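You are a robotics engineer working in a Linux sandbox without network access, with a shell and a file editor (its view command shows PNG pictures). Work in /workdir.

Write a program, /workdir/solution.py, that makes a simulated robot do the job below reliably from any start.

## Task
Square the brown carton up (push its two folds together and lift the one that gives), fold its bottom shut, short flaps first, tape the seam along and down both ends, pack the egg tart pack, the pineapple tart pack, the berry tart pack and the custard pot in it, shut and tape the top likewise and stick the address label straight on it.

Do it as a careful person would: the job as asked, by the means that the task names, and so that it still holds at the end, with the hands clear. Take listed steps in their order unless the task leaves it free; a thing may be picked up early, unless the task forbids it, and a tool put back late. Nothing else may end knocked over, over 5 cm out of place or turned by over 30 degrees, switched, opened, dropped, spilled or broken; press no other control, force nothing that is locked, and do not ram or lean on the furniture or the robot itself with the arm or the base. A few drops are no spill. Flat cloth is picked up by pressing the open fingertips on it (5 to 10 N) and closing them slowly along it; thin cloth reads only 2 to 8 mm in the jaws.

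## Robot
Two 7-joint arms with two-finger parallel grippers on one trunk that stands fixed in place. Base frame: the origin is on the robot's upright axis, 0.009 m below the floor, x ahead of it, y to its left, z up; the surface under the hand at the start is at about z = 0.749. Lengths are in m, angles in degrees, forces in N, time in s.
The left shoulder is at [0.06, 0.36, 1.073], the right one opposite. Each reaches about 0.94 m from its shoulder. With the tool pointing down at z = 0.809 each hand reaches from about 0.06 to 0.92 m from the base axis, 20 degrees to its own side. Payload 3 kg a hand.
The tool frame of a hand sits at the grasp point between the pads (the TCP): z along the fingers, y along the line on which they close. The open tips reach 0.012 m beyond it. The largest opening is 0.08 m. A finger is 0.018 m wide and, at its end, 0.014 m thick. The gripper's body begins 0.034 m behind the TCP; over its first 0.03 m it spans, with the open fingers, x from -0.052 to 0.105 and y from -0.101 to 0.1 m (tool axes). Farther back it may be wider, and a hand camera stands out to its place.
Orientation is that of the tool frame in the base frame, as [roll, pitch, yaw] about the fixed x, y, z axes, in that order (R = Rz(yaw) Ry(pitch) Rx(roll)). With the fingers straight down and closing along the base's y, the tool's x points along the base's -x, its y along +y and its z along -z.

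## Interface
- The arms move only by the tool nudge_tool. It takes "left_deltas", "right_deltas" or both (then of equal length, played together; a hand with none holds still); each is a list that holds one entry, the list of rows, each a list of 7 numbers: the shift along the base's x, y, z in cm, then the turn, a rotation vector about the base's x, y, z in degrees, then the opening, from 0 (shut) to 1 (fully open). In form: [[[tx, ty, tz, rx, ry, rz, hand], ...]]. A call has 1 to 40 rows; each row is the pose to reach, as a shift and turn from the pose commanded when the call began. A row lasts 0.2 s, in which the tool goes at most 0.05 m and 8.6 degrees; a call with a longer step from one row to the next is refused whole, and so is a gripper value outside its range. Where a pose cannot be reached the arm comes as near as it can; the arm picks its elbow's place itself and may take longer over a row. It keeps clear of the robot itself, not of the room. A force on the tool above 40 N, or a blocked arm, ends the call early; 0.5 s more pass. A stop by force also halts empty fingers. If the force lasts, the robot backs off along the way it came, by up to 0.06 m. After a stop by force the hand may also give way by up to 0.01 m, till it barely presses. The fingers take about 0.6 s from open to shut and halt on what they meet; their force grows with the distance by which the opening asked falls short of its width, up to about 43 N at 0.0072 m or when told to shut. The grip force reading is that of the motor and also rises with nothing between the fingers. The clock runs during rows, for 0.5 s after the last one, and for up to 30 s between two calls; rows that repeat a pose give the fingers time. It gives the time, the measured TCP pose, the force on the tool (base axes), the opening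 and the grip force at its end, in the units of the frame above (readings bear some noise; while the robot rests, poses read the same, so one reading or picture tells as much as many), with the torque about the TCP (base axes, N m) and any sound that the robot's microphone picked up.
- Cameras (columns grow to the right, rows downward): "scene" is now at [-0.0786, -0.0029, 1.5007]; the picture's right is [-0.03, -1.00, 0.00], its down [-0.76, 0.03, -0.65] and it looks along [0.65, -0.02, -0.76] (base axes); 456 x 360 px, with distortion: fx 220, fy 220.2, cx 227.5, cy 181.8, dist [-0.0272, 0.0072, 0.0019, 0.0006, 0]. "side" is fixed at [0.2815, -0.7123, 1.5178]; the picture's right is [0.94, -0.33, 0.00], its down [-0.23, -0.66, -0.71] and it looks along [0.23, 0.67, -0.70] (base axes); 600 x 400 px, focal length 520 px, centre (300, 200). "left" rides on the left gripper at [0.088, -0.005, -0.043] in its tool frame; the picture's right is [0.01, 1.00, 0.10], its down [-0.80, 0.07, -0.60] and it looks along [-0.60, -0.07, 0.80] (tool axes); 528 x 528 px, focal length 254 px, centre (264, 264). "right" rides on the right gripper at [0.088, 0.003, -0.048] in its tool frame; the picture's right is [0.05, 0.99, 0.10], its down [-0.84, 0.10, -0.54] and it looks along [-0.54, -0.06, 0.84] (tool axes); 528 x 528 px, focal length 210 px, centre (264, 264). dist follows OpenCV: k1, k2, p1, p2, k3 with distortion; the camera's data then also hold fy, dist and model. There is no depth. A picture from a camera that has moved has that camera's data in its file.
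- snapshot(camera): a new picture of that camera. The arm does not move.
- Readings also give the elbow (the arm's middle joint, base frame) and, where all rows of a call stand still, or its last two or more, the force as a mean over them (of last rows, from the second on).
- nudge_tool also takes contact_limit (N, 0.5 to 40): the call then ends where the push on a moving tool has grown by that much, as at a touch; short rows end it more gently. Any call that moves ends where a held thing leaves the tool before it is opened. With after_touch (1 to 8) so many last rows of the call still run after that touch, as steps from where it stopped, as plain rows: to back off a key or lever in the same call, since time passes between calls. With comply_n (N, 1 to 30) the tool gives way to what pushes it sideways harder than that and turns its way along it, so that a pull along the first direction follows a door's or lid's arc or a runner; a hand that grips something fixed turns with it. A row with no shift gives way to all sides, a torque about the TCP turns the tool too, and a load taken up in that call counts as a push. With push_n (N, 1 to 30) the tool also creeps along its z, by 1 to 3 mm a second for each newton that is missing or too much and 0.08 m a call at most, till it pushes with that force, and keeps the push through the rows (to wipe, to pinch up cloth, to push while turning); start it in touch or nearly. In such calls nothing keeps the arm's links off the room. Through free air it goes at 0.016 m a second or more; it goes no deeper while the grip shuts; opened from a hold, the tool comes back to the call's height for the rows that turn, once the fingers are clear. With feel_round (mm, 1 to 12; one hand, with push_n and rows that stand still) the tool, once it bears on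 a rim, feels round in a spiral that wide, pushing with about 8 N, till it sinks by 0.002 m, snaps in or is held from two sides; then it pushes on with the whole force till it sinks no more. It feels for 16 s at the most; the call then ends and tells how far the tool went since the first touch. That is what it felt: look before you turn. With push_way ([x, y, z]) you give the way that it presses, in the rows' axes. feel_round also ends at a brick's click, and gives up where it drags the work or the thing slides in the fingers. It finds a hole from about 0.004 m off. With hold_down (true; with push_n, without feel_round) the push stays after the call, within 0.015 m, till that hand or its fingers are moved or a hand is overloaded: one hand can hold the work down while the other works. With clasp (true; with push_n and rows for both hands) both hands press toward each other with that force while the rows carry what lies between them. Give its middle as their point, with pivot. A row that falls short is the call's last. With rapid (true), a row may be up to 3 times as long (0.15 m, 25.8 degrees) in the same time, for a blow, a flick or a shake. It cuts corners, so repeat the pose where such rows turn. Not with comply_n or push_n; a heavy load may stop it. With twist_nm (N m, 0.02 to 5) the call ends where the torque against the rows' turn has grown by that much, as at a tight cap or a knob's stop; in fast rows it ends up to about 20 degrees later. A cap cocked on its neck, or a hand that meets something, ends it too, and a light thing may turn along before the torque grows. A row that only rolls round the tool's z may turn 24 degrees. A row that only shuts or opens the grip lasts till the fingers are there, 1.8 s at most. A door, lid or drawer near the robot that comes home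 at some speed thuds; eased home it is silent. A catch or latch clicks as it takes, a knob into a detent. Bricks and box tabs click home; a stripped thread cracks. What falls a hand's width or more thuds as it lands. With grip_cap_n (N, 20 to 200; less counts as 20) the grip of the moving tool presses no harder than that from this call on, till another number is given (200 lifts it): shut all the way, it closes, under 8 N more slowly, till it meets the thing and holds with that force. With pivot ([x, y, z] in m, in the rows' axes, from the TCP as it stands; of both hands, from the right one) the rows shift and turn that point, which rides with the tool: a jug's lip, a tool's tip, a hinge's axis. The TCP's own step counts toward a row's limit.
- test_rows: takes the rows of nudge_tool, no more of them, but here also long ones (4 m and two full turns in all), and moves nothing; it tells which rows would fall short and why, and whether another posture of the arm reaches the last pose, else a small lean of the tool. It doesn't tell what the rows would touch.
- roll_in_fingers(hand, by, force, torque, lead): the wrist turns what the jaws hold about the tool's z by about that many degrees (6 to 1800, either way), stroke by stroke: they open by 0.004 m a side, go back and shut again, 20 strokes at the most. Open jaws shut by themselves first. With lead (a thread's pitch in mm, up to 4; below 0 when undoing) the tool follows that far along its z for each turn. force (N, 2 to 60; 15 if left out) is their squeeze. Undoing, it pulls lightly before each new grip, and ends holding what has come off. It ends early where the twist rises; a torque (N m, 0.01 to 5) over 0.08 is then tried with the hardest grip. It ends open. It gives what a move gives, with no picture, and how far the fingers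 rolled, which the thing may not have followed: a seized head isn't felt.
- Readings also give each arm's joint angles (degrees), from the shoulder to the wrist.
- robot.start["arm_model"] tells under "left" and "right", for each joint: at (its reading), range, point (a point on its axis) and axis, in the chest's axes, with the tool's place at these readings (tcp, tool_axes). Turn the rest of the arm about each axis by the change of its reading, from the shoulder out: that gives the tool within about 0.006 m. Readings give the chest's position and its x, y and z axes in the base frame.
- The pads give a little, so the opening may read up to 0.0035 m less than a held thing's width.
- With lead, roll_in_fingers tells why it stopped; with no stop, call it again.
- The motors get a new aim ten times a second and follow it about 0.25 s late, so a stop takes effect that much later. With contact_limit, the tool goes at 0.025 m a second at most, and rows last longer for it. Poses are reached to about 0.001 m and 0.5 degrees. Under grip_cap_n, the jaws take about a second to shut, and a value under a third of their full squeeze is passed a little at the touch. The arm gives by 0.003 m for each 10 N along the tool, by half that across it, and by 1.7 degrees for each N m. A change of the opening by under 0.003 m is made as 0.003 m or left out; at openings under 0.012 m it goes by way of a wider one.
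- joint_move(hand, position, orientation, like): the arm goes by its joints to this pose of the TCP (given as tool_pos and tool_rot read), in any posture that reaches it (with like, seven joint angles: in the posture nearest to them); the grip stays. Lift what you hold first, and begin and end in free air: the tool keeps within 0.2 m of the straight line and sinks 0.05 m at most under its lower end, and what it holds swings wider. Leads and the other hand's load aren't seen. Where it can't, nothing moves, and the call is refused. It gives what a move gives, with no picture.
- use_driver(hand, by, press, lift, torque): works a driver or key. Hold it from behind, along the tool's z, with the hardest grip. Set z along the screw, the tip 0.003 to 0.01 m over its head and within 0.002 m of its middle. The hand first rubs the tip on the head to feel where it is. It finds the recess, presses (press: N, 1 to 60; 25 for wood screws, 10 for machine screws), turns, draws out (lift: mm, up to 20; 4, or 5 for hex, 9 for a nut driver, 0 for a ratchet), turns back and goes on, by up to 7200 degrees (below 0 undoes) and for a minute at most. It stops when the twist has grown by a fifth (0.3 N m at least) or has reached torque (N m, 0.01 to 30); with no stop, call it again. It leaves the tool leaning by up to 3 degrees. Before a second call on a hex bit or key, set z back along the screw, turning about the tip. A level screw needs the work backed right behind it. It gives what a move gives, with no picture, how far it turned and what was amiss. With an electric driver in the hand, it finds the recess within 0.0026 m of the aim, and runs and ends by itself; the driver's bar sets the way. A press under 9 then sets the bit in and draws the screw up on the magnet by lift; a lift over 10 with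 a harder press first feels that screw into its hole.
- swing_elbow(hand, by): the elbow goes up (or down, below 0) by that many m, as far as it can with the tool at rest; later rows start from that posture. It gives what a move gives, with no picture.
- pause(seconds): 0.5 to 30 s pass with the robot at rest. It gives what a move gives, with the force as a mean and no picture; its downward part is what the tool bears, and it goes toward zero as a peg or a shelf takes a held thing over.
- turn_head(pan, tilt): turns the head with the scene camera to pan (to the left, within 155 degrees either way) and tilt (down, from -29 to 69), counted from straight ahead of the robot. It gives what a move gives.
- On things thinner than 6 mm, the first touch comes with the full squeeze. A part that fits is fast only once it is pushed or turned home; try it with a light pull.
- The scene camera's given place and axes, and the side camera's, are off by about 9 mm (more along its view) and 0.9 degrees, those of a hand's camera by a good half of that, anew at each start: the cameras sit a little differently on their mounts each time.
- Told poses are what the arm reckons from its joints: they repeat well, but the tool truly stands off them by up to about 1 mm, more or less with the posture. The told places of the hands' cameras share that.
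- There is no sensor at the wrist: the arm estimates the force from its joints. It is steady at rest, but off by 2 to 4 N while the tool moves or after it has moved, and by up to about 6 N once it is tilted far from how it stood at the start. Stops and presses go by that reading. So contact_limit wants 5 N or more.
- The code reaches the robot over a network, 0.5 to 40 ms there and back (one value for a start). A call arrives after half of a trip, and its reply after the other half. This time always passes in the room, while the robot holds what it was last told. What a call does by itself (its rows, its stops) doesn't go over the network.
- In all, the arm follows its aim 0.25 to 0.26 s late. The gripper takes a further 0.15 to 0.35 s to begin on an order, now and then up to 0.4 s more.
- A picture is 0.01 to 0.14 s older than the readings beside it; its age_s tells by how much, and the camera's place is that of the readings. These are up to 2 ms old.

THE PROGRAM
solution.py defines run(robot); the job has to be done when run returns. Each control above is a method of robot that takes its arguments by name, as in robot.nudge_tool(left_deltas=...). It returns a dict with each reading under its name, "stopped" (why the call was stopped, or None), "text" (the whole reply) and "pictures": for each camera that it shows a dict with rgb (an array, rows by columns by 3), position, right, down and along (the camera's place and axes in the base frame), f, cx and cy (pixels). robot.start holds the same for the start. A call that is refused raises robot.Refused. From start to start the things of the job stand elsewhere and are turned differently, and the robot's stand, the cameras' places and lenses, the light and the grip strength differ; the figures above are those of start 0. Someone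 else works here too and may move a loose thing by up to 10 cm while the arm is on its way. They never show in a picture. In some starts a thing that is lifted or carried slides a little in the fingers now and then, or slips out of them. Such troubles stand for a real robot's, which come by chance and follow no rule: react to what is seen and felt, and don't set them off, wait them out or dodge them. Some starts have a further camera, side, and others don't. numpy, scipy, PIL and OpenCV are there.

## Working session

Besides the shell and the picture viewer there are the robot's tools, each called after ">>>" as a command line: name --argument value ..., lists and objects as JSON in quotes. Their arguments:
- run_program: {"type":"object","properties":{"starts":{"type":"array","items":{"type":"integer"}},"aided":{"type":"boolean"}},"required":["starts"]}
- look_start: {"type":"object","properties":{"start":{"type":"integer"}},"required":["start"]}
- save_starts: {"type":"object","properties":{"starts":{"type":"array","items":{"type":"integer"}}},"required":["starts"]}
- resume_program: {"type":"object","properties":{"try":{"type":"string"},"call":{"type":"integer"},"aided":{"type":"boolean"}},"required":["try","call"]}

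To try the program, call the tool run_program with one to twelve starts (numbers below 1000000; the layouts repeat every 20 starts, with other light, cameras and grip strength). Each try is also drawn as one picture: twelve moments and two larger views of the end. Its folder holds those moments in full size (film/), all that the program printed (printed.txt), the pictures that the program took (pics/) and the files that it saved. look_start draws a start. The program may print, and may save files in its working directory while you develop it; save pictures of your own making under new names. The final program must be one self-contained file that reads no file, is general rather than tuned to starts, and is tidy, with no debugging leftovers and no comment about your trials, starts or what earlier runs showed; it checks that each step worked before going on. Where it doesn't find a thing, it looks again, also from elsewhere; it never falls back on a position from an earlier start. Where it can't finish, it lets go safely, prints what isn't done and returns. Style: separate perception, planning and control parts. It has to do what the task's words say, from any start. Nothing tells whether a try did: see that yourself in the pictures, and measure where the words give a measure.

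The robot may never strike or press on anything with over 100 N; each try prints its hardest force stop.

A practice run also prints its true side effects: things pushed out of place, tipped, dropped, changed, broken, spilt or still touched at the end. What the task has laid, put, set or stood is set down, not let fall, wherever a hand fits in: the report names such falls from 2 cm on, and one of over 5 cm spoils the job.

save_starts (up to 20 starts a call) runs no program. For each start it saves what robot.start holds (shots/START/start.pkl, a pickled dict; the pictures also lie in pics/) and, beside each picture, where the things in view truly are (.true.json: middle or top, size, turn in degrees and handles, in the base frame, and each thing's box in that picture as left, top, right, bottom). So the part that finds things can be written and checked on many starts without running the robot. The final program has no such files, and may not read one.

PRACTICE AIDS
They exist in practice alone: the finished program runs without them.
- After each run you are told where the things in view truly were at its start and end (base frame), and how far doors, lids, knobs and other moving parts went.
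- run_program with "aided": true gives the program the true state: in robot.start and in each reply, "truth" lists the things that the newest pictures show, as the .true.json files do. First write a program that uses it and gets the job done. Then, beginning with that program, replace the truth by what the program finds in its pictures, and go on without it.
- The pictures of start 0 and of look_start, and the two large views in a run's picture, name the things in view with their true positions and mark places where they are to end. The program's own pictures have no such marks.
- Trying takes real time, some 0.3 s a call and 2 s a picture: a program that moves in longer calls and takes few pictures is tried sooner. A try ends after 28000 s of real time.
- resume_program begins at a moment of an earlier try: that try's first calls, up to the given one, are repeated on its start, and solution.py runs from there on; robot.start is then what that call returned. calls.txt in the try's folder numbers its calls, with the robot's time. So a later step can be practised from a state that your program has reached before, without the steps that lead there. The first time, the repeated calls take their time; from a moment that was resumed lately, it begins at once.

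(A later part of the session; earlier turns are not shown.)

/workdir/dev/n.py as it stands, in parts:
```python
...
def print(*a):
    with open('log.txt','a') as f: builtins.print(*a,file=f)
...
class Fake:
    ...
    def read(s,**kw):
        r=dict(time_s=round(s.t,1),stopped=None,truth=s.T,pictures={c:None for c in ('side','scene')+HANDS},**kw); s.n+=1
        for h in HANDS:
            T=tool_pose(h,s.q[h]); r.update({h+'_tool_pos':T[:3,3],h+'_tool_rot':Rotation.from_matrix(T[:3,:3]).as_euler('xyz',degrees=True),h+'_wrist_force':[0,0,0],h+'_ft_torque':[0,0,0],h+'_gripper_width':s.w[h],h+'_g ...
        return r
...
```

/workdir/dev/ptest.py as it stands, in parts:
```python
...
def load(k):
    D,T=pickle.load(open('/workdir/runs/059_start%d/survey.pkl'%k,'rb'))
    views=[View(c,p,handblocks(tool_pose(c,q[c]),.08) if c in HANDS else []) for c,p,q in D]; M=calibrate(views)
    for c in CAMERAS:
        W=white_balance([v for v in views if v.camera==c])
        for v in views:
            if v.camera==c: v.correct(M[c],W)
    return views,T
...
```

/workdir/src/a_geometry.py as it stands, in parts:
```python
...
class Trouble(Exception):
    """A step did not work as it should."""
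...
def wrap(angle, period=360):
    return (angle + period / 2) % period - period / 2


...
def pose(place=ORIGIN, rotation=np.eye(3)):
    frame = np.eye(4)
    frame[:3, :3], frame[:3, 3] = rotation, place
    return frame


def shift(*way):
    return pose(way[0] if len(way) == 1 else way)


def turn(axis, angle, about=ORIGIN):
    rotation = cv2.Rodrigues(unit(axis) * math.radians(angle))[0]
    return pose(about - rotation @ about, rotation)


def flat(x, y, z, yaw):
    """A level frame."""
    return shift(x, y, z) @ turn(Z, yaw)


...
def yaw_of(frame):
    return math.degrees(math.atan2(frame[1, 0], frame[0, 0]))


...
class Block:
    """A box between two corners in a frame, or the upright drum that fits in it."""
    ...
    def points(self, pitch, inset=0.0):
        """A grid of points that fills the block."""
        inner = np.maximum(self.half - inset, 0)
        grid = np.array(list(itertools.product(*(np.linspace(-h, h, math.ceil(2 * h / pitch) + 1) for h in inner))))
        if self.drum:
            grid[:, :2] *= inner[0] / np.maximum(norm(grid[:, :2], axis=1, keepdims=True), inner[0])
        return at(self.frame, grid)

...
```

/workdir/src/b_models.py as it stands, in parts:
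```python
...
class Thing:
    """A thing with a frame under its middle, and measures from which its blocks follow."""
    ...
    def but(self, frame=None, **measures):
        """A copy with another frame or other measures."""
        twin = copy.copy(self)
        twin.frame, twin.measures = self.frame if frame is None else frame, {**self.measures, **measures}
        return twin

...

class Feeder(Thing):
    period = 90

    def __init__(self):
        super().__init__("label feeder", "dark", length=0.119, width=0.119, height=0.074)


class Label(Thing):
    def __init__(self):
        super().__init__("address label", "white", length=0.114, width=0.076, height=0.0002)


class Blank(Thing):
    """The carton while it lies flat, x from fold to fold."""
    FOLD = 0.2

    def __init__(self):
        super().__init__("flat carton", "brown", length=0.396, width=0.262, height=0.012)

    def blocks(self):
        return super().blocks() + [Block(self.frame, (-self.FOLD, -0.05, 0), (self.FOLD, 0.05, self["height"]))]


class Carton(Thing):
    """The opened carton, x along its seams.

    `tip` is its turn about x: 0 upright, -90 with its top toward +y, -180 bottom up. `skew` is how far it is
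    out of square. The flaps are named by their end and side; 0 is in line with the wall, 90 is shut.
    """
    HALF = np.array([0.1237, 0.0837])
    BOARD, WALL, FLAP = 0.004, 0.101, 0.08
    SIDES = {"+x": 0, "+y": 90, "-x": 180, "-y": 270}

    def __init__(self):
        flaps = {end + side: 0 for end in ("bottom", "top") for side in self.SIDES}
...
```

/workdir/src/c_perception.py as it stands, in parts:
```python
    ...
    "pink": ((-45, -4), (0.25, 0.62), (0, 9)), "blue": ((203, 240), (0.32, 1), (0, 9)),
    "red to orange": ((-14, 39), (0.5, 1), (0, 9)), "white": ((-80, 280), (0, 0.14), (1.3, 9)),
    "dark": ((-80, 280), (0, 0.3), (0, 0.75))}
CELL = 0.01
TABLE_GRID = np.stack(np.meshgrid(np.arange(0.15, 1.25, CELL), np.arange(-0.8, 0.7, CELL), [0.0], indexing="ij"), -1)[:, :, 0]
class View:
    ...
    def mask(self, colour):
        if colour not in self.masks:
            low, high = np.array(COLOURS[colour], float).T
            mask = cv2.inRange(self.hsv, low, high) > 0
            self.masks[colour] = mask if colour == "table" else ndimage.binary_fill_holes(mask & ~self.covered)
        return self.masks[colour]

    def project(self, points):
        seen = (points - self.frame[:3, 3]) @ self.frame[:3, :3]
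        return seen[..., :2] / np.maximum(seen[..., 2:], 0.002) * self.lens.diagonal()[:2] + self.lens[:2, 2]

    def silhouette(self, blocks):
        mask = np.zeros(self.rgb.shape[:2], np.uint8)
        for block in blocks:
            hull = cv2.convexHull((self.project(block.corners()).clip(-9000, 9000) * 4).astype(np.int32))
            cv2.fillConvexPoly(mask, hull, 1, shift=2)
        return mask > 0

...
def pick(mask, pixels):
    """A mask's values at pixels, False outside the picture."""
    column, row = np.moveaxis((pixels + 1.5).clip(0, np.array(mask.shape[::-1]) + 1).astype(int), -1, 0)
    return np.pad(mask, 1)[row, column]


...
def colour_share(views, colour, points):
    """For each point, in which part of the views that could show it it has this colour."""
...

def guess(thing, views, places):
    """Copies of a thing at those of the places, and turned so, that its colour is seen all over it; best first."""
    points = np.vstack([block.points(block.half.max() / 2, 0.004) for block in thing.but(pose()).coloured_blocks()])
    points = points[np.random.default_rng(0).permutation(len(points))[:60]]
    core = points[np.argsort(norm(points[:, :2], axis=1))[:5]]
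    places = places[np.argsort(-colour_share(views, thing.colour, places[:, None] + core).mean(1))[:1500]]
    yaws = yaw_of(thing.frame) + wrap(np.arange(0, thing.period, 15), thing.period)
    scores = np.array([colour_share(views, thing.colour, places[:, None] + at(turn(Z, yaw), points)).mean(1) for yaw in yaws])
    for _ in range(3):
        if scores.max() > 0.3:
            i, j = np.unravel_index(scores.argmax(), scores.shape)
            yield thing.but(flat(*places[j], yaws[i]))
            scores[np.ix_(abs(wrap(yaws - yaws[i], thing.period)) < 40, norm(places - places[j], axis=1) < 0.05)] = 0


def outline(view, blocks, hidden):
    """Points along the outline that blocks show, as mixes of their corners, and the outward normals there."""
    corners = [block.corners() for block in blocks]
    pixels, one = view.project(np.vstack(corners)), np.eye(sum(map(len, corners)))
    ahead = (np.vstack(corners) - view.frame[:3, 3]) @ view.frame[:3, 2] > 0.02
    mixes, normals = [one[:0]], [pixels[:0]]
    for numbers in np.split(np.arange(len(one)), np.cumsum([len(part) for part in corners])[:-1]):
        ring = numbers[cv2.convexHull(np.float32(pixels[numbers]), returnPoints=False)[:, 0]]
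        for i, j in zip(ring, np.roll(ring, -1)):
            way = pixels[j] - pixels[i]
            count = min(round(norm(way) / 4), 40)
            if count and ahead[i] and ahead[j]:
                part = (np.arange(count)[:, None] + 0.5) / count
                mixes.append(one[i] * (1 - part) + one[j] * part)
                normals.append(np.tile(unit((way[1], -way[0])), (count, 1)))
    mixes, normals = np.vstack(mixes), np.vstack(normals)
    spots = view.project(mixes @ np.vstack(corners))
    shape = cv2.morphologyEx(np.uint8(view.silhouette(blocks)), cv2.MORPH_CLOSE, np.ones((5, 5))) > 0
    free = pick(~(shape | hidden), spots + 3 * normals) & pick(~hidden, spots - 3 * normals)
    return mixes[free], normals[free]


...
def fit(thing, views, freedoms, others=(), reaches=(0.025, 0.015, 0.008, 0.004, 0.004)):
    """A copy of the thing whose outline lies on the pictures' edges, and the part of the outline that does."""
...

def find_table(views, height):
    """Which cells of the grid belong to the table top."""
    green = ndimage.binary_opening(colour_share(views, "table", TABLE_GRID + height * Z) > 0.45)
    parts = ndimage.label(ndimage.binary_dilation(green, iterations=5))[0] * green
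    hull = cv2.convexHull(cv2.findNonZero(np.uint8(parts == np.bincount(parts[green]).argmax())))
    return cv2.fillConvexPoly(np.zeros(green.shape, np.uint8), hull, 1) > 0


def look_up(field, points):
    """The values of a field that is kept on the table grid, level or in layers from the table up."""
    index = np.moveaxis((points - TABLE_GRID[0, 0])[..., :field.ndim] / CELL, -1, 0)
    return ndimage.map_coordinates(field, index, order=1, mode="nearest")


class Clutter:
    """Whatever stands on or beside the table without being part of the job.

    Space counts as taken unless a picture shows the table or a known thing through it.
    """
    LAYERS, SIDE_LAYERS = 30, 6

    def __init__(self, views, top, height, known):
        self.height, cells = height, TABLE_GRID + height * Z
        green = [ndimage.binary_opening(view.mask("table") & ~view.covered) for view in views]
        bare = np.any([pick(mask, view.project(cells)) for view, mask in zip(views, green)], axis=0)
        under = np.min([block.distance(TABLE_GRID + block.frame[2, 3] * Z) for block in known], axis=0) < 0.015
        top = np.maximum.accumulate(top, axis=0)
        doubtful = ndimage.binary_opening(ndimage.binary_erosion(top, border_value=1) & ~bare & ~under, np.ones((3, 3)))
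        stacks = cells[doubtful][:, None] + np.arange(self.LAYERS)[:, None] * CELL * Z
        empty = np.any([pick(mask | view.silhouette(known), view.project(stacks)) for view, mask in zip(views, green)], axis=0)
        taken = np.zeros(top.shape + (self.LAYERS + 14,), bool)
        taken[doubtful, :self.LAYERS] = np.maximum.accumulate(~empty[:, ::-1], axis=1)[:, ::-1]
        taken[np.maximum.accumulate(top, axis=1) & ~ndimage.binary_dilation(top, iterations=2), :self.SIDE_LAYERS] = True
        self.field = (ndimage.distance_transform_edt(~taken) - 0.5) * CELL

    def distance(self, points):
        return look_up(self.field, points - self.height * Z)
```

View /workdir/v/m.png

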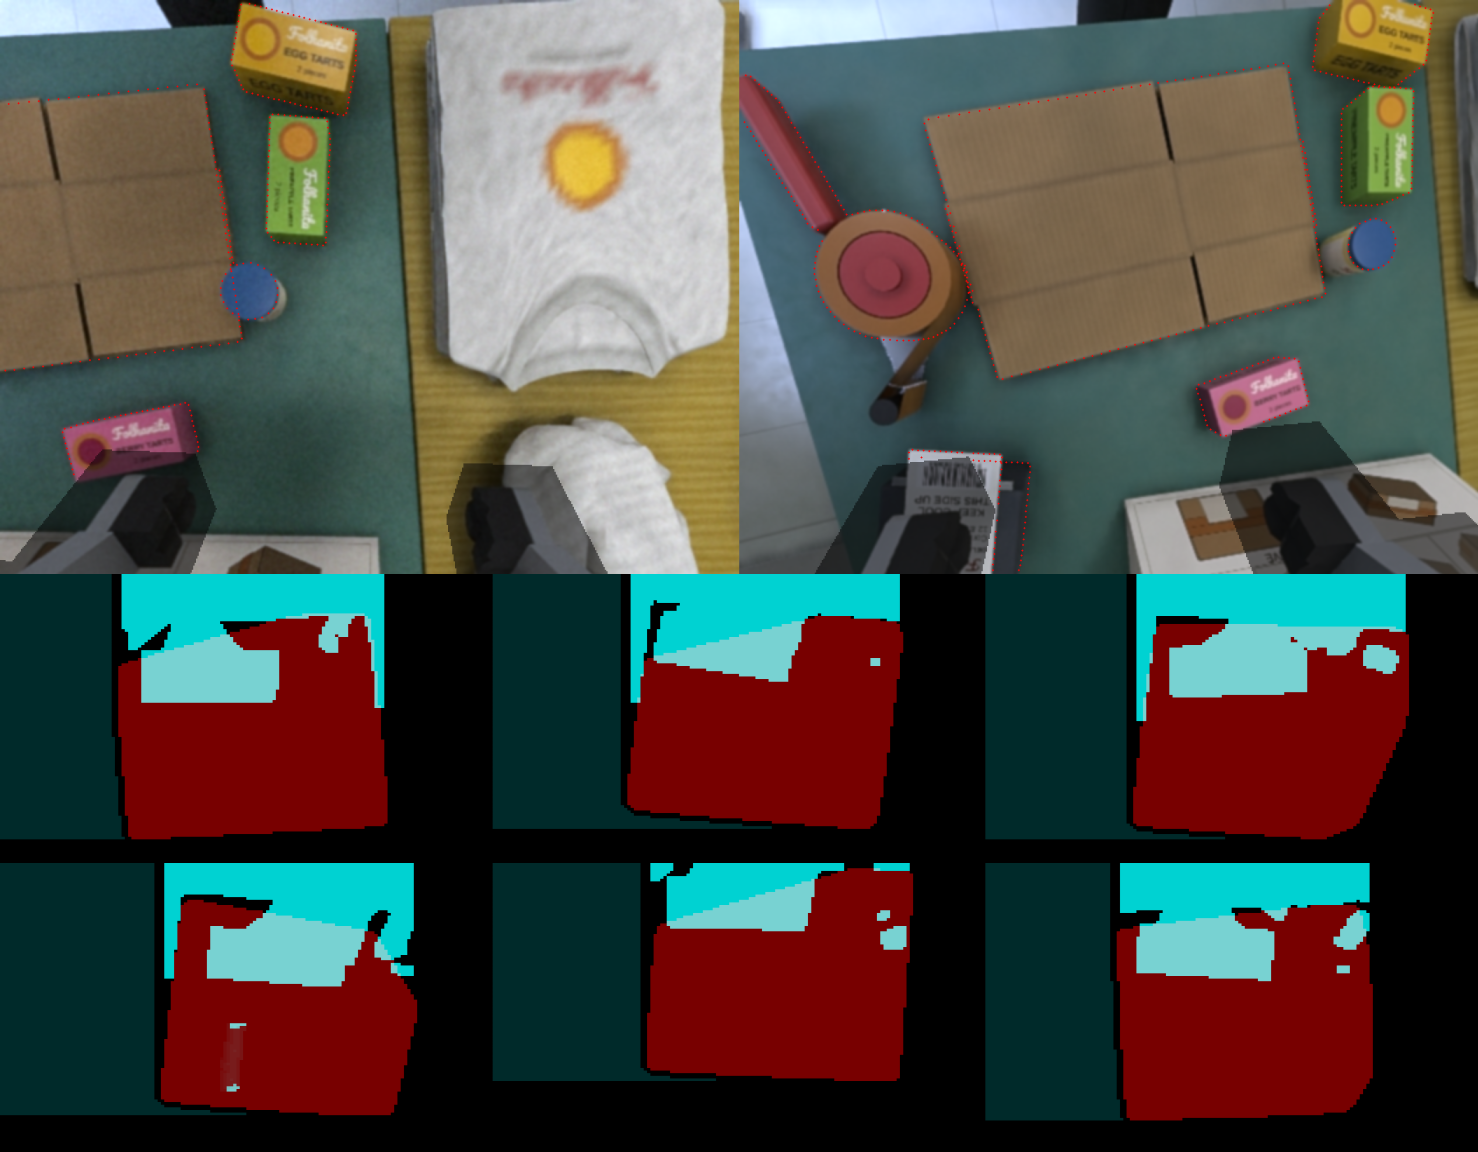

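```bash
cd /workdir && python3 - <<'E'
s=open('src/c_perception.py').read()
a=s.index("def guess("); z=s.index("def outline(")
s=s[:a]+'''def guess(thing, views, places):
    """Up to three copies of a thing, placed and turned so that its colour shows all over it and not beside it."""
    def some(points, count):
        return points[np.random.default_rng(0).permutation(len(points))[:count]]

    def share(points, yaw=0):
        return colour_share(views, thing.colour, places[:, None] + at(turn(Z, yaw), points)).mean(1)

    blocks = thing.but(pose()).coloured_blocks()
    within = some(np.vstack([block.points(block.half.max() / 2, 0.004) for block in blocks]), 60)
    corners = np.vstack([block.corners() for block in blocks])
    low, high = corners.min(0), corners.max(0)
    around = Block(pose(), low - (0.02, 0.02, 0), (*high[:2] + 0.02, low[2])).points(0.02)
    around = some(around[Block(pose(), low, high).distance(around) > 0.015], 30)
    places = places[np.argsort(-share(within[np.argsort(norm(within[:, :2], axis=1))[:8]]))[:1000]]
    yaws = yaw_of(thing.frame) + wrap(np.arange(0, thing.period, 15), thing.period)
    scores = np.array([share(within, yaw) - 0.6 * share(around, yaw) for yaw in yaws])
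    for _ in range(3):
        if scores.max() > 0.2:
            i, j = np.unravel_index(scores.argmax(), scores.shape)
            yield thing.but(flat(*places[j], yaws[i]))
            scores[np.ix_(abs(wrap(yaws - yaws[i], thing.period)) < 40, norm(places - places[j], axis=1) < 0.04)] = 0


'''+s[z:]
a=s.index("def find_table(")
s=s[:a]+'''def find_table(views, height):
    """The table, as a block whose x axis points away from the robot."""
    green = ndimage.binary_opening(colour_share(views, "table", TABLE_GRID + height * Z) > 0.45)
    if not green.any():
        raise Trouble("the table is not to be seen")
    parts = ndimage.label(ndimage.binary_dilation(green, iterations=5))[0] * green
    cells = TABLE_GRID[parts == np.bincount(parts[green]).argmax()]
    frame = turn(Z, wrap(cv2.minAreaRect(np.float32(cells[:, :2]))[2], 90))
    cells = at(inv(frame), cells)
    return Block(frame, cells.min(0), cells.max(0) + height * Z)


class Clutter:
    """Whatever stands on the table without being part of the job.

    Space counts as taken unless a picture shows the table or a known thing through it.
    """
    LAYERS = 30

    def __init__(self, views, table, known):
        self.origin = TABLE_GRID[0, 0] + 2 * table.half[2] * Z
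        cells = TABLE_GRID + self.origin[2] * Z
        green = [ndimage.binary_opening(view.mask("table") & ~view.covered) for view in views]
        bare = np.any([pick(mask, view.project(cells)) for view, mask in zip(views, green)], axis=0)
        under = np.min([block.distance(TABLE_GRID + block.frame[2, 3] * Z) for block in known], axis=0) < 0.018
        doubtful = ndimage.binary_opening((table.distance(cells - 0.1 * Z) < -0.01) & ~bare & ~under, np.ones((3, 3)))
        stacks = cells[doubtful][:, None] + np.arange(self.LAYERS)[:, None] * CELL * Z
        before_table = np.any([pick(mask, view.project(stacks)) for view, mask in zip(views, green)], axis=0)
        before_known = np.any([pick(view.silhouette(known), view.project(stacks)) for view in views], axis=0)
        empty = np.maximum.accumulate(before_table, axis=1) | before_known
        taken = np.zeros(bare.shape + (self.LAYERS + 14,), bool)
        taken[doubtful, :self.LAYERS] = np.maximum.accumulate(~empty[:, ::-1], axis=1)[:, ::-1]
        taken[-1] = True
        self.field = (ndimage.distance_transform_edt(~taken) - 0.5) * CELL

    def distance(self, points):
        return ndimage.map_coordinates(self.field, np.moveaxis(points - self.origin, -1, 0) / CELL, order=1, mode="nearest")


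'''
s=s.replace('''(1.3, 9)),
    "dark": ((-80, 280), (0, 0.3), (0, 0.75))}''','(1.3, 9))}').replace("(-14, 39), (0.5, 1)","(-14, 39), (0.48, 1)")
open('src/c_perception.py','w').write(s)
s=open('src/b_models.py').read()
a=s.index("class Feeder"); z=s.index("class Carton")
s=s[:a]+'''class Label(Thing):
    """x points from its free end toward the feeder."""
    FEEDER_HEIGHT = 0.075

    def __init__(self):
        super().__init__("address label", "white", length=0.115, width=0.077, height=0.0002)

    def feeder(self):
        return Block(self.frame, (-0.034, -0.06, -self.FEEDER_HEIGHT), (0.086, 0.06, 0))


class Blank(Thing):
    """The carton while it lies flat, x from fold to fold."""
    FOLD = 0.2

    def __init__(self):
        super().__init__("flat carton", "brown")

    def blocks(self, bottom=0.0):
        return [Block(self.frame, (-0.196, -0.131, bottom), (0.199, 0.131, 0.0115)),
                Block(self.frame, (-self.FOLD, -0.05, bottom), (self.FOLD, 0.05, 0.0115))]

    def coloured_blocks(self):
        return self.blocks(0.006)


'''+s[z:]
open('src/b_models.py','w').write(s)
E
cat > /tmp/t.py <<'E'
import sys; sys.path.insert(0,'/workdir/dev')
from ptest import *
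class Roll(Thing):
    def blocks(s): r=s['width']/2; return [Block(s.frame,(-r,-r,0),(r,r,s['height']),True)]
np.set_printoptions(precision=1)
for k in (0,3,6,12,16,19):
    views,T=load(k); zt=T['brown carton']['centre'][2]-.002; t=T['red tape gun']; G=flat(*t['centre'][:2],zt,t['yaw'])
    r,s=fit(Roll('r','red to orange',width=.11,height=.05).but(G@shift(.034,.0075,.005)),views,('x','y','z','width','height'),reaches=(.008,.004,.004))
    h,s2=fit(Thing('h','red to orange',length=.12,width=.022,height=.028).but(G@shift(-.093,-.018,.015)),views,('x','y','z','yaw','length','width','height'),r.blocks(),reaches=(.008,.004,.004))
    print(k,'%.2f'%s,1000*at(inv(G),r.frame[:3,3]),1000*np.array([*r.measures.values()]),'%.2f'%s2,1000*at(inv(G),h.frame[:3,3]),'%.1f'%yaw_of(inv(G)@h.frame),1000*np.array([*h.measures.values()]))
E
python3 /tmp/t.py
```

```text
0 0.77 [36.8  9.9  6.7] [107.8  48.5] 0.82 [-87.6 -18.1  16.4] 0.4 [129.7  20.9  26.7]
3 0.80 [35.7  9.   6.1] [108.2  48.9] 0.84 [-89.  -18.3  16.8] 0.0 [124.8  22.5  18. ]
6 0.66 [36.9  9.9  7. ] [107.8  50.3] 0.90 [-91.5 -18.2  13. ] -0.3 [117.3  20.4  27.8]
12 0.68 [37.3 12.5  5.5] [107.9  49.2] 0.88 [-86.7 -17.4  12.7] -0.2 [125.9  25.1  19.6]
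16 0.67 [38.4 11.1  7.5] [108.3  46.1] 0.92 [-88.  -16.5  16.1] 1.6 [121.7  18.9  24.6]
19 0.83 [36.4  9.1  6.5] [107.9  48.4] 0.81 [-87.7 -18.6  16.5] 0.0 [128.8  22.5  20.1]
```

```bash
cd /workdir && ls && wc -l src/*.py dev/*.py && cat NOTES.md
```

```text
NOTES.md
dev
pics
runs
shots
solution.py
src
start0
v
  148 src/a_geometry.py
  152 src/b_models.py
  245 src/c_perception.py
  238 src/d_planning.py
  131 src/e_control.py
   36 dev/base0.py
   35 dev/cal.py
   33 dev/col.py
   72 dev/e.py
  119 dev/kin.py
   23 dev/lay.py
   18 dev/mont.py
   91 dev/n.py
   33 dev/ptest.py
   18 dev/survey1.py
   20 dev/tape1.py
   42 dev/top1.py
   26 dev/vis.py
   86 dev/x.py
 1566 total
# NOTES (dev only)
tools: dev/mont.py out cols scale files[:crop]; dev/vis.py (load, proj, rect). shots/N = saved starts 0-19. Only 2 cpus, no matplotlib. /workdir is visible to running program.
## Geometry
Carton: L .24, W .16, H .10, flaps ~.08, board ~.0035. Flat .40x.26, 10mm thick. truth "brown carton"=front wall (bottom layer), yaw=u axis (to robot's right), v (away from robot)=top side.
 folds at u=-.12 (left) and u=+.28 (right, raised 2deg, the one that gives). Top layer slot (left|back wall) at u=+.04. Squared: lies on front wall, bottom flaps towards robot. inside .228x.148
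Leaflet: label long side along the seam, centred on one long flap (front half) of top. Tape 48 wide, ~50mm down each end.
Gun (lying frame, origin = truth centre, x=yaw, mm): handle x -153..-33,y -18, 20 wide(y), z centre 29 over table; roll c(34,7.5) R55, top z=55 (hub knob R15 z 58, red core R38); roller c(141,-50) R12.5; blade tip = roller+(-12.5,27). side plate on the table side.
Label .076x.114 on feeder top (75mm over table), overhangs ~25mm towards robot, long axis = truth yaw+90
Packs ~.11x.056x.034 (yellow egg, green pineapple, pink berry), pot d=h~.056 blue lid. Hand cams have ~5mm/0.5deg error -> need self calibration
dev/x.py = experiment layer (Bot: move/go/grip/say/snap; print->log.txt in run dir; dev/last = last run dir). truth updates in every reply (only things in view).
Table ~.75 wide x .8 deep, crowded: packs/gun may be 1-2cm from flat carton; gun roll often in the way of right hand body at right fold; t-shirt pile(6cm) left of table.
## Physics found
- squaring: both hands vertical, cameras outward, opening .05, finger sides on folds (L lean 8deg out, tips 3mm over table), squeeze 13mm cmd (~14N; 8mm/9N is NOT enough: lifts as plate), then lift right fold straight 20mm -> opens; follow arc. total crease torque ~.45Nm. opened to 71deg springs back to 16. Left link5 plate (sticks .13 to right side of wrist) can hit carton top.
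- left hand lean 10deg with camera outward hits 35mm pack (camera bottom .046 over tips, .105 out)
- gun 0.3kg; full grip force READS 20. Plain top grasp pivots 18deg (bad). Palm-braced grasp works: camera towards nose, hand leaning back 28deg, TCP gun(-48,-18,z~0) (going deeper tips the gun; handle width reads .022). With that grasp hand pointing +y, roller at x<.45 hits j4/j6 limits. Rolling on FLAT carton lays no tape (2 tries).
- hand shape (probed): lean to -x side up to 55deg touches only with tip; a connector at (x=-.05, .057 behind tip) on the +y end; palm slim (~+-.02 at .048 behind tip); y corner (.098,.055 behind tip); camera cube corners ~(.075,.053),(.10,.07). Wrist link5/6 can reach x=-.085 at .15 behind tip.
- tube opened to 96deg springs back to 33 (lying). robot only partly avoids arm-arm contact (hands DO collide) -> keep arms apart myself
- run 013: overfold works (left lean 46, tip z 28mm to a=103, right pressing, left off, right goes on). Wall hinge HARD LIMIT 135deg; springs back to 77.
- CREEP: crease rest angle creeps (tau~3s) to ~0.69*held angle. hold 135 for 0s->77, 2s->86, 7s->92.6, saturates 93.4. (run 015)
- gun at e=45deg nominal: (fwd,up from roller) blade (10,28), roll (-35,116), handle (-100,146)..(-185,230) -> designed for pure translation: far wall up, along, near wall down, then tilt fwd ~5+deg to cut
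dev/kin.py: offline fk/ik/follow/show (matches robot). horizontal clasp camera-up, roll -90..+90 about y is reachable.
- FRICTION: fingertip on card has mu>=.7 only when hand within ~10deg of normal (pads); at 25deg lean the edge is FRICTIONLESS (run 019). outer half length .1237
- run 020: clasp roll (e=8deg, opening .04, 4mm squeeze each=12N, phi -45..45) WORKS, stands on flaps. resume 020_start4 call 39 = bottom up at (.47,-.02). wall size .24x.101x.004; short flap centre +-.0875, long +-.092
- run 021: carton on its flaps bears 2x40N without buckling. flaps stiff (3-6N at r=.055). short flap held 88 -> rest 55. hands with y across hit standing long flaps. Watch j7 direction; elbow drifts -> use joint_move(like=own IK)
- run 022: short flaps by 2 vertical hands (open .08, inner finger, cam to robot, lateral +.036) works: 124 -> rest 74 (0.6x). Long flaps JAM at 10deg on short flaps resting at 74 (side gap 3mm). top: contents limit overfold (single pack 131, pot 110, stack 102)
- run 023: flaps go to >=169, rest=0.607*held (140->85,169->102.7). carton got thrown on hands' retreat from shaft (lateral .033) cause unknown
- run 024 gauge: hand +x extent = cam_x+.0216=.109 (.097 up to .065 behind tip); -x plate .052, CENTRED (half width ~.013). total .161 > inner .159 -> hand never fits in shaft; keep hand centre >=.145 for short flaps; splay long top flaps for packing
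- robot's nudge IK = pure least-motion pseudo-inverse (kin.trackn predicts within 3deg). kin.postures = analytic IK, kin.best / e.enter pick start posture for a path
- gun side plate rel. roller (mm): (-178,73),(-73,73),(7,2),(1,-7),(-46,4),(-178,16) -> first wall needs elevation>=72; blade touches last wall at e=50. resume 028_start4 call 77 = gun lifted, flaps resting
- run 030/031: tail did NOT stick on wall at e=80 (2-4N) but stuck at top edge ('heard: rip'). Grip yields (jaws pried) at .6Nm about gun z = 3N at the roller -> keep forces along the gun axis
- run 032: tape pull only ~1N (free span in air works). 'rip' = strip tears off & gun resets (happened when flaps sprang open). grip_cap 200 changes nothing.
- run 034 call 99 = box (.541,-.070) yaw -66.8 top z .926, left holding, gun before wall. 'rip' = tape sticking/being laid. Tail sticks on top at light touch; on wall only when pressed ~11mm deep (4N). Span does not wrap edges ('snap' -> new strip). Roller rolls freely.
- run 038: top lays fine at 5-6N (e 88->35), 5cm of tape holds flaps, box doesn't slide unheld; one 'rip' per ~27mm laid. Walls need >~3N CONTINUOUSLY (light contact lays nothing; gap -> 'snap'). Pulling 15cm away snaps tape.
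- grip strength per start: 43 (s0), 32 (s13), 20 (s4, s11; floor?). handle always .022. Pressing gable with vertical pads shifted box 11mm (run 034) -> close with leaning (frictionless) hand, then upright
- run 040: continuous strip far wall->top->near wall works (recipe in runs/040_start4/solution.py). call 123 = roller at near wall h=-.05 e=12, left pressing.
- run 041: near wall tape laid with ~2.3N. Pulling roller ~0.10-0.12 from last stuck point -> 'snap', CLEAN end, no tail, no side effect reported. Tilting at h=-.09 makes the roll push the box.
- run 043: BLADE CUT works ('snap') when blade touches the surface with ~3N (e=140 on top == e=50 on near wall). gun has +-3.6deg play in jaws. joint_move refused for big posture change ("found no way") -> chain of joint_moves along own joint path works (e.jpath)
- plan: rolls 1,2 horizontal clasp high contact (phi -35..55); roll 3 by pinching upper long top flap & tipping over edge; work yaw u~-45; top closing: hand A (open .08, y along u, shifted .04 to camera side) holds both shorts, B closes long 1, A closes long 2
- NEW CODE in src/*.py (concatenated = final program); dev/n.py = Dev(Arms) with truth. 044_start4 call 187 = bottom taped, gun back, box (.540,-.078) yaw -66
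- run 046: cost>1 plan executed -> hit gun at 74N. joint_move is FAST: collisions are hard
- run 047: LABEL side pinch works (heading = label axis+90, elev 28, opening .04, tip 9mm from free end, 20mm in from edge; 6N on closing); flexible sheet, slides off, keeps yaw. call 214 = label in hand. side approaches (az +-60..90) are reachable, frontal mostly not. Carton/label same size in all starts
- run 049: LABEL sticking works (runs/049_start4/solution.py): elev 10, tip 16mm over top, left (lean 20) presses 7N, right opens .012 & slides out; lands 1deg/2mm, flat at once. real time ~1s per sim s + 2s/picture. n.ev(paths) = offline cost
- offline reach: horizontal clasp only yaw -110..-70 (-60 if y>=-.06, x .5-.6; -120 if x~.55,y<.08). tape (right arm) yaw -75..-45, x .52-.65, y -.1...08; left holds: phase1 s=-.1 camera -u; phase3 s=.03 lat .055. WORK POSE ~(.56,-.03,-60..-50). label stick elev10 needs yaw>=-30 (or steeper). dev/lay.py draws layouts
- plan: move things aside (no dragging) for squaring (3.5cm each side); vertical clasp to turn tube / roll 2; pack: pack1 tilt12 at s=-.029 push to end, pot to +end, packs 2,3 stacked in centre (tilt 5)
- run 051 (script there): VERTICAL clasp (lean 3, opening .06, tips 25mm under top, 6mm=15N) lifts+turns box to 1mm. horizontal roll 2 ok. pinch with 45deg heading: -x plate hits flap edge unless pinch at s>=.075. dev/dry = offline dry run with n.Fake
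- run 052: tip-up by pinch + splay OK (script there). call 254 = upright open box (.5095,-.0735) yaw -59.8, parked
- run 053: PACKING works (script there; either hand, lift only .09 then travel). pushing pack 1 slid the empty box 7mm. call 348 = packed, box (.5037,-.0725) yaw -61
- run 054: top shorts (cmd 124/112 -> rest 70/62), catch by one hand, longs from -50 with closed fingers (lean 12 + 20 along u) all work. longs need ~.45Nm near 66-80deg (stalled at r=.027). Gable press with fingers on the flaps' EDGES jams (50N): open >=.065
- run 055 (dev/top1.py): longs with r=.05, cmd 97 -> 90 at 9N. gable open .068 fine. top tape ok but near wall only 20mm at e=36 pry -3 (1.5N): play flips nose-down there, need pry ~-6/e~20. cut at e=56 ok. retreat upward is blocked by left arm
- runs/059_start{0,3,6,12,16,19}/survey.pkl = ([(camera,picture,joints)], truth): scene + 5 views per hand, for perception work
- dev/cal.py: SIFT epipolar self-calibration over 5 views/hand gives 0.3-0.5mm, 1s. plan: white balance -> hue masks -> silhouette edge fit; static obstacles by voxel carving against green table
```

```bash
cd /workdir && cat src/a_geometry.py src/b_models.py
```

```text
"""Erect, pack, tape and label a carton with two arms.

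Parts: geometry, the models of the things, perception, planning, control, the steps of the job.
Lengths are in m, angles in degrees, forces in N; a pose is a 4 x 4 matrix in the base frame.
"""
import copy
import itertools
import math

import cv2
import numpy as np
from scipy import ndimage
from scipy.optimize import least_squares
from scipy.sparse.csgraph import dijkstra
from scipy.spatial.transform import Rotation


class Trouble(Exception):
    """A step did not work as it should."""


# ======================================================================================
# Geometry
# ======================================================================================

X, Y, Z = np.eye(3)
ORIGIN = np.zeros(3)
HANDS = ("left", "right")
OTHER = {"left": "right", "right": "left"}
inv, norm = np.linalg.inv, np.linalg.norm


def sin(angle):
    return np.sin(np.radians(angle))


def cos(angle):
    return np.cos(np.radians(angle))


def wrap(angle, period=360):
    return (angle + period / 2) % period - period / 2


def unit(vector):
    return np.asarray(vector, float) / norm(vector)


def pose(place=ORIGIN, rotation=np.eye(3)):
    frame = np.eye(4)
    frame[:3, :3], frame[:3, 3] = rotation, place
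    return frame


def shift(*way):
    return pose(way[0] if len(way) == 1 else way)


def turn(axis, angle, about=ORIGIN):
    rotation = cv2.Rodrigues(unit(axis) * math.radians(angle))[0]
    return pose(about - rotation @ about, rotation)


def flat(x, y, z, yaw):
    """A level frame."""
    return shift(x, y, z) @ turn(Z, yaw)


def aim(place, z_axis, x_hint):
    """The frame with this z axis whose x axis lies nearest to the hint."""
    z_axis = unit(z_axis)
    x_axis = unit(x_hint - z_axis * np.dot(x_hint, z_axis))
    return pose(place, np.column_stack([x_axis, np.cross(z_axis, x_axis), z_axis]))


def at(frame, *points):
    """Carry a point, or an array of points, out of a frame."""
    return np.asarray(points[0] if len(points) == 1 else points, float) @ frame[:3, :3].T + frame[:3, 3]


def yaw_of(frame):
    return math.degrees(math.atan2(frame[1, 0], frame[0, 0]))


def rotation_between(first, second):
    return Rotation.from_matrix(second[:3, :3] @ first[:3, :3].T).as_rotvec(degrees=True)


def apart(first, second):
    """Distance and angle between two poses."""
    return norm(second[:3, 3] - first[:3, 3]), norm(rotation_between(first, second))


def blend(first, second, part):
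    rotation = Rotation.from_rotvec(rotation_between(first, second) * part, degrees=True).as_matrix()
    return pose(first[:3, 3] * (1 - part) + second[:3, 3] * part, rotation @ first[:3, :3])


def subdivide(paths, length, angle):
    """Cut paths that run together ({hand: poses}) into steps; a shorter path waits at its end."""
    rows = {hand: [path[0]] for hand, path in paths.items()}
    for k in range(1, max(map(len, paths.values()))):
        legs = {hand: (rows[hand][-1], path[min(k, len(path) - 1)]) for hand, path in paths.items()}
        count = max(1, math.ceil((np.array([apart(*leg) for leg in legs.values()]) / (length, angle)).max() - 1e-6))
        for hand, leg in legs.items():
            rows[hand] += [blend(*leg, (i + 1) / count) for i in range(count)]
    return rows


BOX_CORNERS = np.array(list(itertools.product((-1, 1), repeat=3)))
DRUM_CORNERS = np.array([(cos(angle), sin(angle), z) for angle in range(0, 360, 15) for z in (-1, 1)])


class Block:
    """A box between two corners in a frame, or the upright drum that fits in it."""

    def __init__(self, frame, low, high, drum=False):
        self.frame = frame @ shift((np.array(low) + high) / 2)
        self.half, self.drum = abs(np.array(high) - low) / 2, drum

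    def distance(self, points):
        inside = abs((points - self.frame[:3, 3]) @ self.frame[:3, :3])
        beyond = inside - self.half
        if self.drum:
            beyond = np.stack([norm(inside[..., :2], axis=-1) - self.half[0], beyond[..., 2]], -1)
        return norm(np.maximum(beyond, 0), axis=-1) + np.minimum(beyond.max(-1), 0)

    def corners(self):
        return at(self.frame, (DRUM_CORNERS if self.drum else BOX_CORNERS) * self.half)

    def points(self, pitch, inset=0.0):
        """A grid of points that fills the block."""
        inner = np.maximum(self.half - inset, 0)
        grid = np.array(list(itertools.product(*(np.linspace(-h, h, math.ceil(2 * h / pitch) + 1) for h in inner))))
        if self.drum:
            grid[:, :2] *= inner[0] / np.maximum(norm(grid[:, :2], axis=1, keepdims=True), inner[0])
        return at(self.frame, grid)

    def balls(self):
        """Balls (x, y, z, radius) that fill the block."""
        radius = np.clip(self.half.min(), 0.006, 0.016)
        return np.insert(self.points(0.036, radius), 3, radius, axis=1)


def carry_balls(frame, balls):
    return np.column_stack([at(frame, balls[:, :3]), balls[:, 3]])


# ======================================================================================
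# The things
# ======================================================================================

class Thing:
    """A thing with a frame under its middle, and measures from which its blocks follow."""
    SHIFTS, TURNS = {"x": X, "y": Y, "z": Z}, {"roll": X, "pitch": Y, "yaw": Z}
    period = 180    # the least turn after which it looks the same

    def __init__(self, name, colour, **measures):
        self.name, self.colour, self.measures, self.frame = name, colour, measures, pose()

    def __getitem__(self, measure):
        return self.measures[measure]

    def blocks(self):
        half = self["length"] / 2, self["width"] / 2
        return [Block(self.frame, (-half[0], -half[1], 0), (*half, self["height"]))]

    def coloured_blocks(self):
        return self.blocks()

    def balls(self):
        return np.vstack([block.balls() for block in self.blocks()])

    def but(self, frame=None, **measures):
        """A copy with another frame or other measures."""
        twin = copy.copy(self)
        twin.frame, twin.measures = self.frame if frame is None else frame, {**self.measures, **measures}
        return twin

    def varied(self, name, steps):
        """A copy with one freedom or measure changed by so many mm or degrees."""
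        if name in self.SHIFTS:
            return self.but(self.frame @ shift(self.SHIFTS[name] * steps / 1000))
        if name in self.TURNS:
            return self.but(self.frame @ turn(self.TURNS[name], steps))
        return self.but(**{name: self[name] + steps / (1000 if name in ("length", "width", "height") else 1)})

    def become(self, twin):
        self.frame, self.measures = twin.frame, twin.measures


class Pack(Thing):
    def __init__(self, name, colour):
        super().__init__(name, colour, length=0.111, width=0.056, height=0.034)


class Pot(Thing):
    period = 15

    def __init__(self):
        super().__init__("custard pot", "blue", width=0.056)

    def __getitem__(self, measure):
        return self.measures["width"]    # it is as tall as it is wide

    def blocks(self, bottom=0.0):
        radius = self["width"] / 2
        return [Block(self.frame, (-radius, -radius, bottom), (radius, radius, self["height"]), drum=True)]

    def coloured_blocks(self):
        return self.blocks(self["height"] - 0.006)


class Gun(Thing):
    """The tape gun on its side, x toward the roller that presses the tape on."""
    period = 360
    MIDDLE, ROLLER = 0.029, np.array([0.141, -0.05, 0.029])

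    def __init__(self):
        super().__init__("tape gun", "red to orange")

    def blocks(self):
        return [Block(self.frame, (-0.153, -0.029, 0.015), (-0.033, -0.007, 0.043)),
                Block(self.frame, (-0.021, -0.0475, 0.005), (0.089, 0.0625, 0.054), drum=True),
                Block(self.frame, (0.019, -0.0075, 0), (0.049, 0.0225, 0.058), drum=True),
                Block(self.frame, (0.08, -0.0625, 0), (0.154, -0.02, 0.055))]

    def coloured_blocks(self):
        return self.blocks()[:2]


class Label(Thing):
    """x points from its free end toward the feeder."""
    FEEDER_HEIGHT = 0.075

    def __init__(self):
        super().__init__("address label", "white", length=0.115, width=0.077, height=0.0002)

    def feeder(self):
        return Block(self.frame, (-0.034, -0.06, -self.FEEDER_HEIGHT), (0.086, 0.06, 0))


class Blank(Thing):
    """The carton while it lies flat, x from fold to fold."""
    FOLD = 0.2

    def __init__(self):
        super().__init__("flat carton", "brown")

    def blocks(self, bottom=0.0):
        return [Block(self.frame, (-0.196, -0.131, bottom), (0.199, 0.131, 0.0115)),
                Block(self.frame, (-self.FOLD, -0.05, bottom), (self.FOLD, 0.05, 0.0115))]

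    def coloured_blocks(self):
        return self.blocks(0.006)


class Carton(Thing):
    """The opened carton, x along its seams.

    `tip` is its turn about x: 0 upright, -90 with its top toward +y, -180 bottom up. `skew` is how far it is
    out of square. The flaps are named by their end and side; 0 is in line with the wall, 90 is shut.
    """
    HALF = np.array([0.1237, 0.0837])
    BOARD, WALL, FLAP = 0.004, 0.101, 0.08
    SIDES = {"+x": 0, "+y": 90, "-x": 180, "-y": 270}

    def __init__(self):
        flaps = {end + side: 0 for end in ("bottom", "top") for side in self.SIDES}
        super().__init__("carton", "brown", tip=-90, skew=0, **flaps)

    def _boards(self, middle):
        boards = []
        for side, angle in self.SIDES.items():
            short = side[1] == "x"
            way = turn(Z, angle)[:3, 0] * (self.HALF[int(not short)] - self.BOARD / 2)
            skew = turn(Z, self["skew"])
            wall = middle @ (shift(way) @ skew if short else shift(at(skew, way))) @ turn(Z, angle)
            corner = np.array([self.BOARD / 2, self.HALF[int(short)] - self.BOARD, self.WALL / 2])
            boards.append(Block(wall, -corner, corner))
            for end, over in (("top", 0), ("bottom", 180)):
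                hinge = wall @ turn(X, over) @ shift(0, 0, corner[2] - short * self.BOARD) @ turn(Y, self[end + side])
                half = corner[0], corner[1] - short * 0.003
                boards.append(Block(hinge, (-half[0], -half[1], 0), (*half, self.FLAP)))
        return boards

    def middle(self):
        """The frame in the middle between its walls, z toward its top."""
        tipped = turn(X, self["tip"])
        return self.frame @ shift(0, 0, -min(board.corners()[:, 2].min() for board in self._boards(tipped))) @ tipped

    def blocks(self):
        return self._boards(self.middle())

    def deck(self):
        """The level frame in the middle of its upper face, flaps shut."""
        rise = (self.WALL + self.BOARD) / 2 if self["tip"] % 180 == 0 else self.HALF[1]
        return pose(self.middle()[:3, 3] + rise * Z, self.frame[:3, :3])
```

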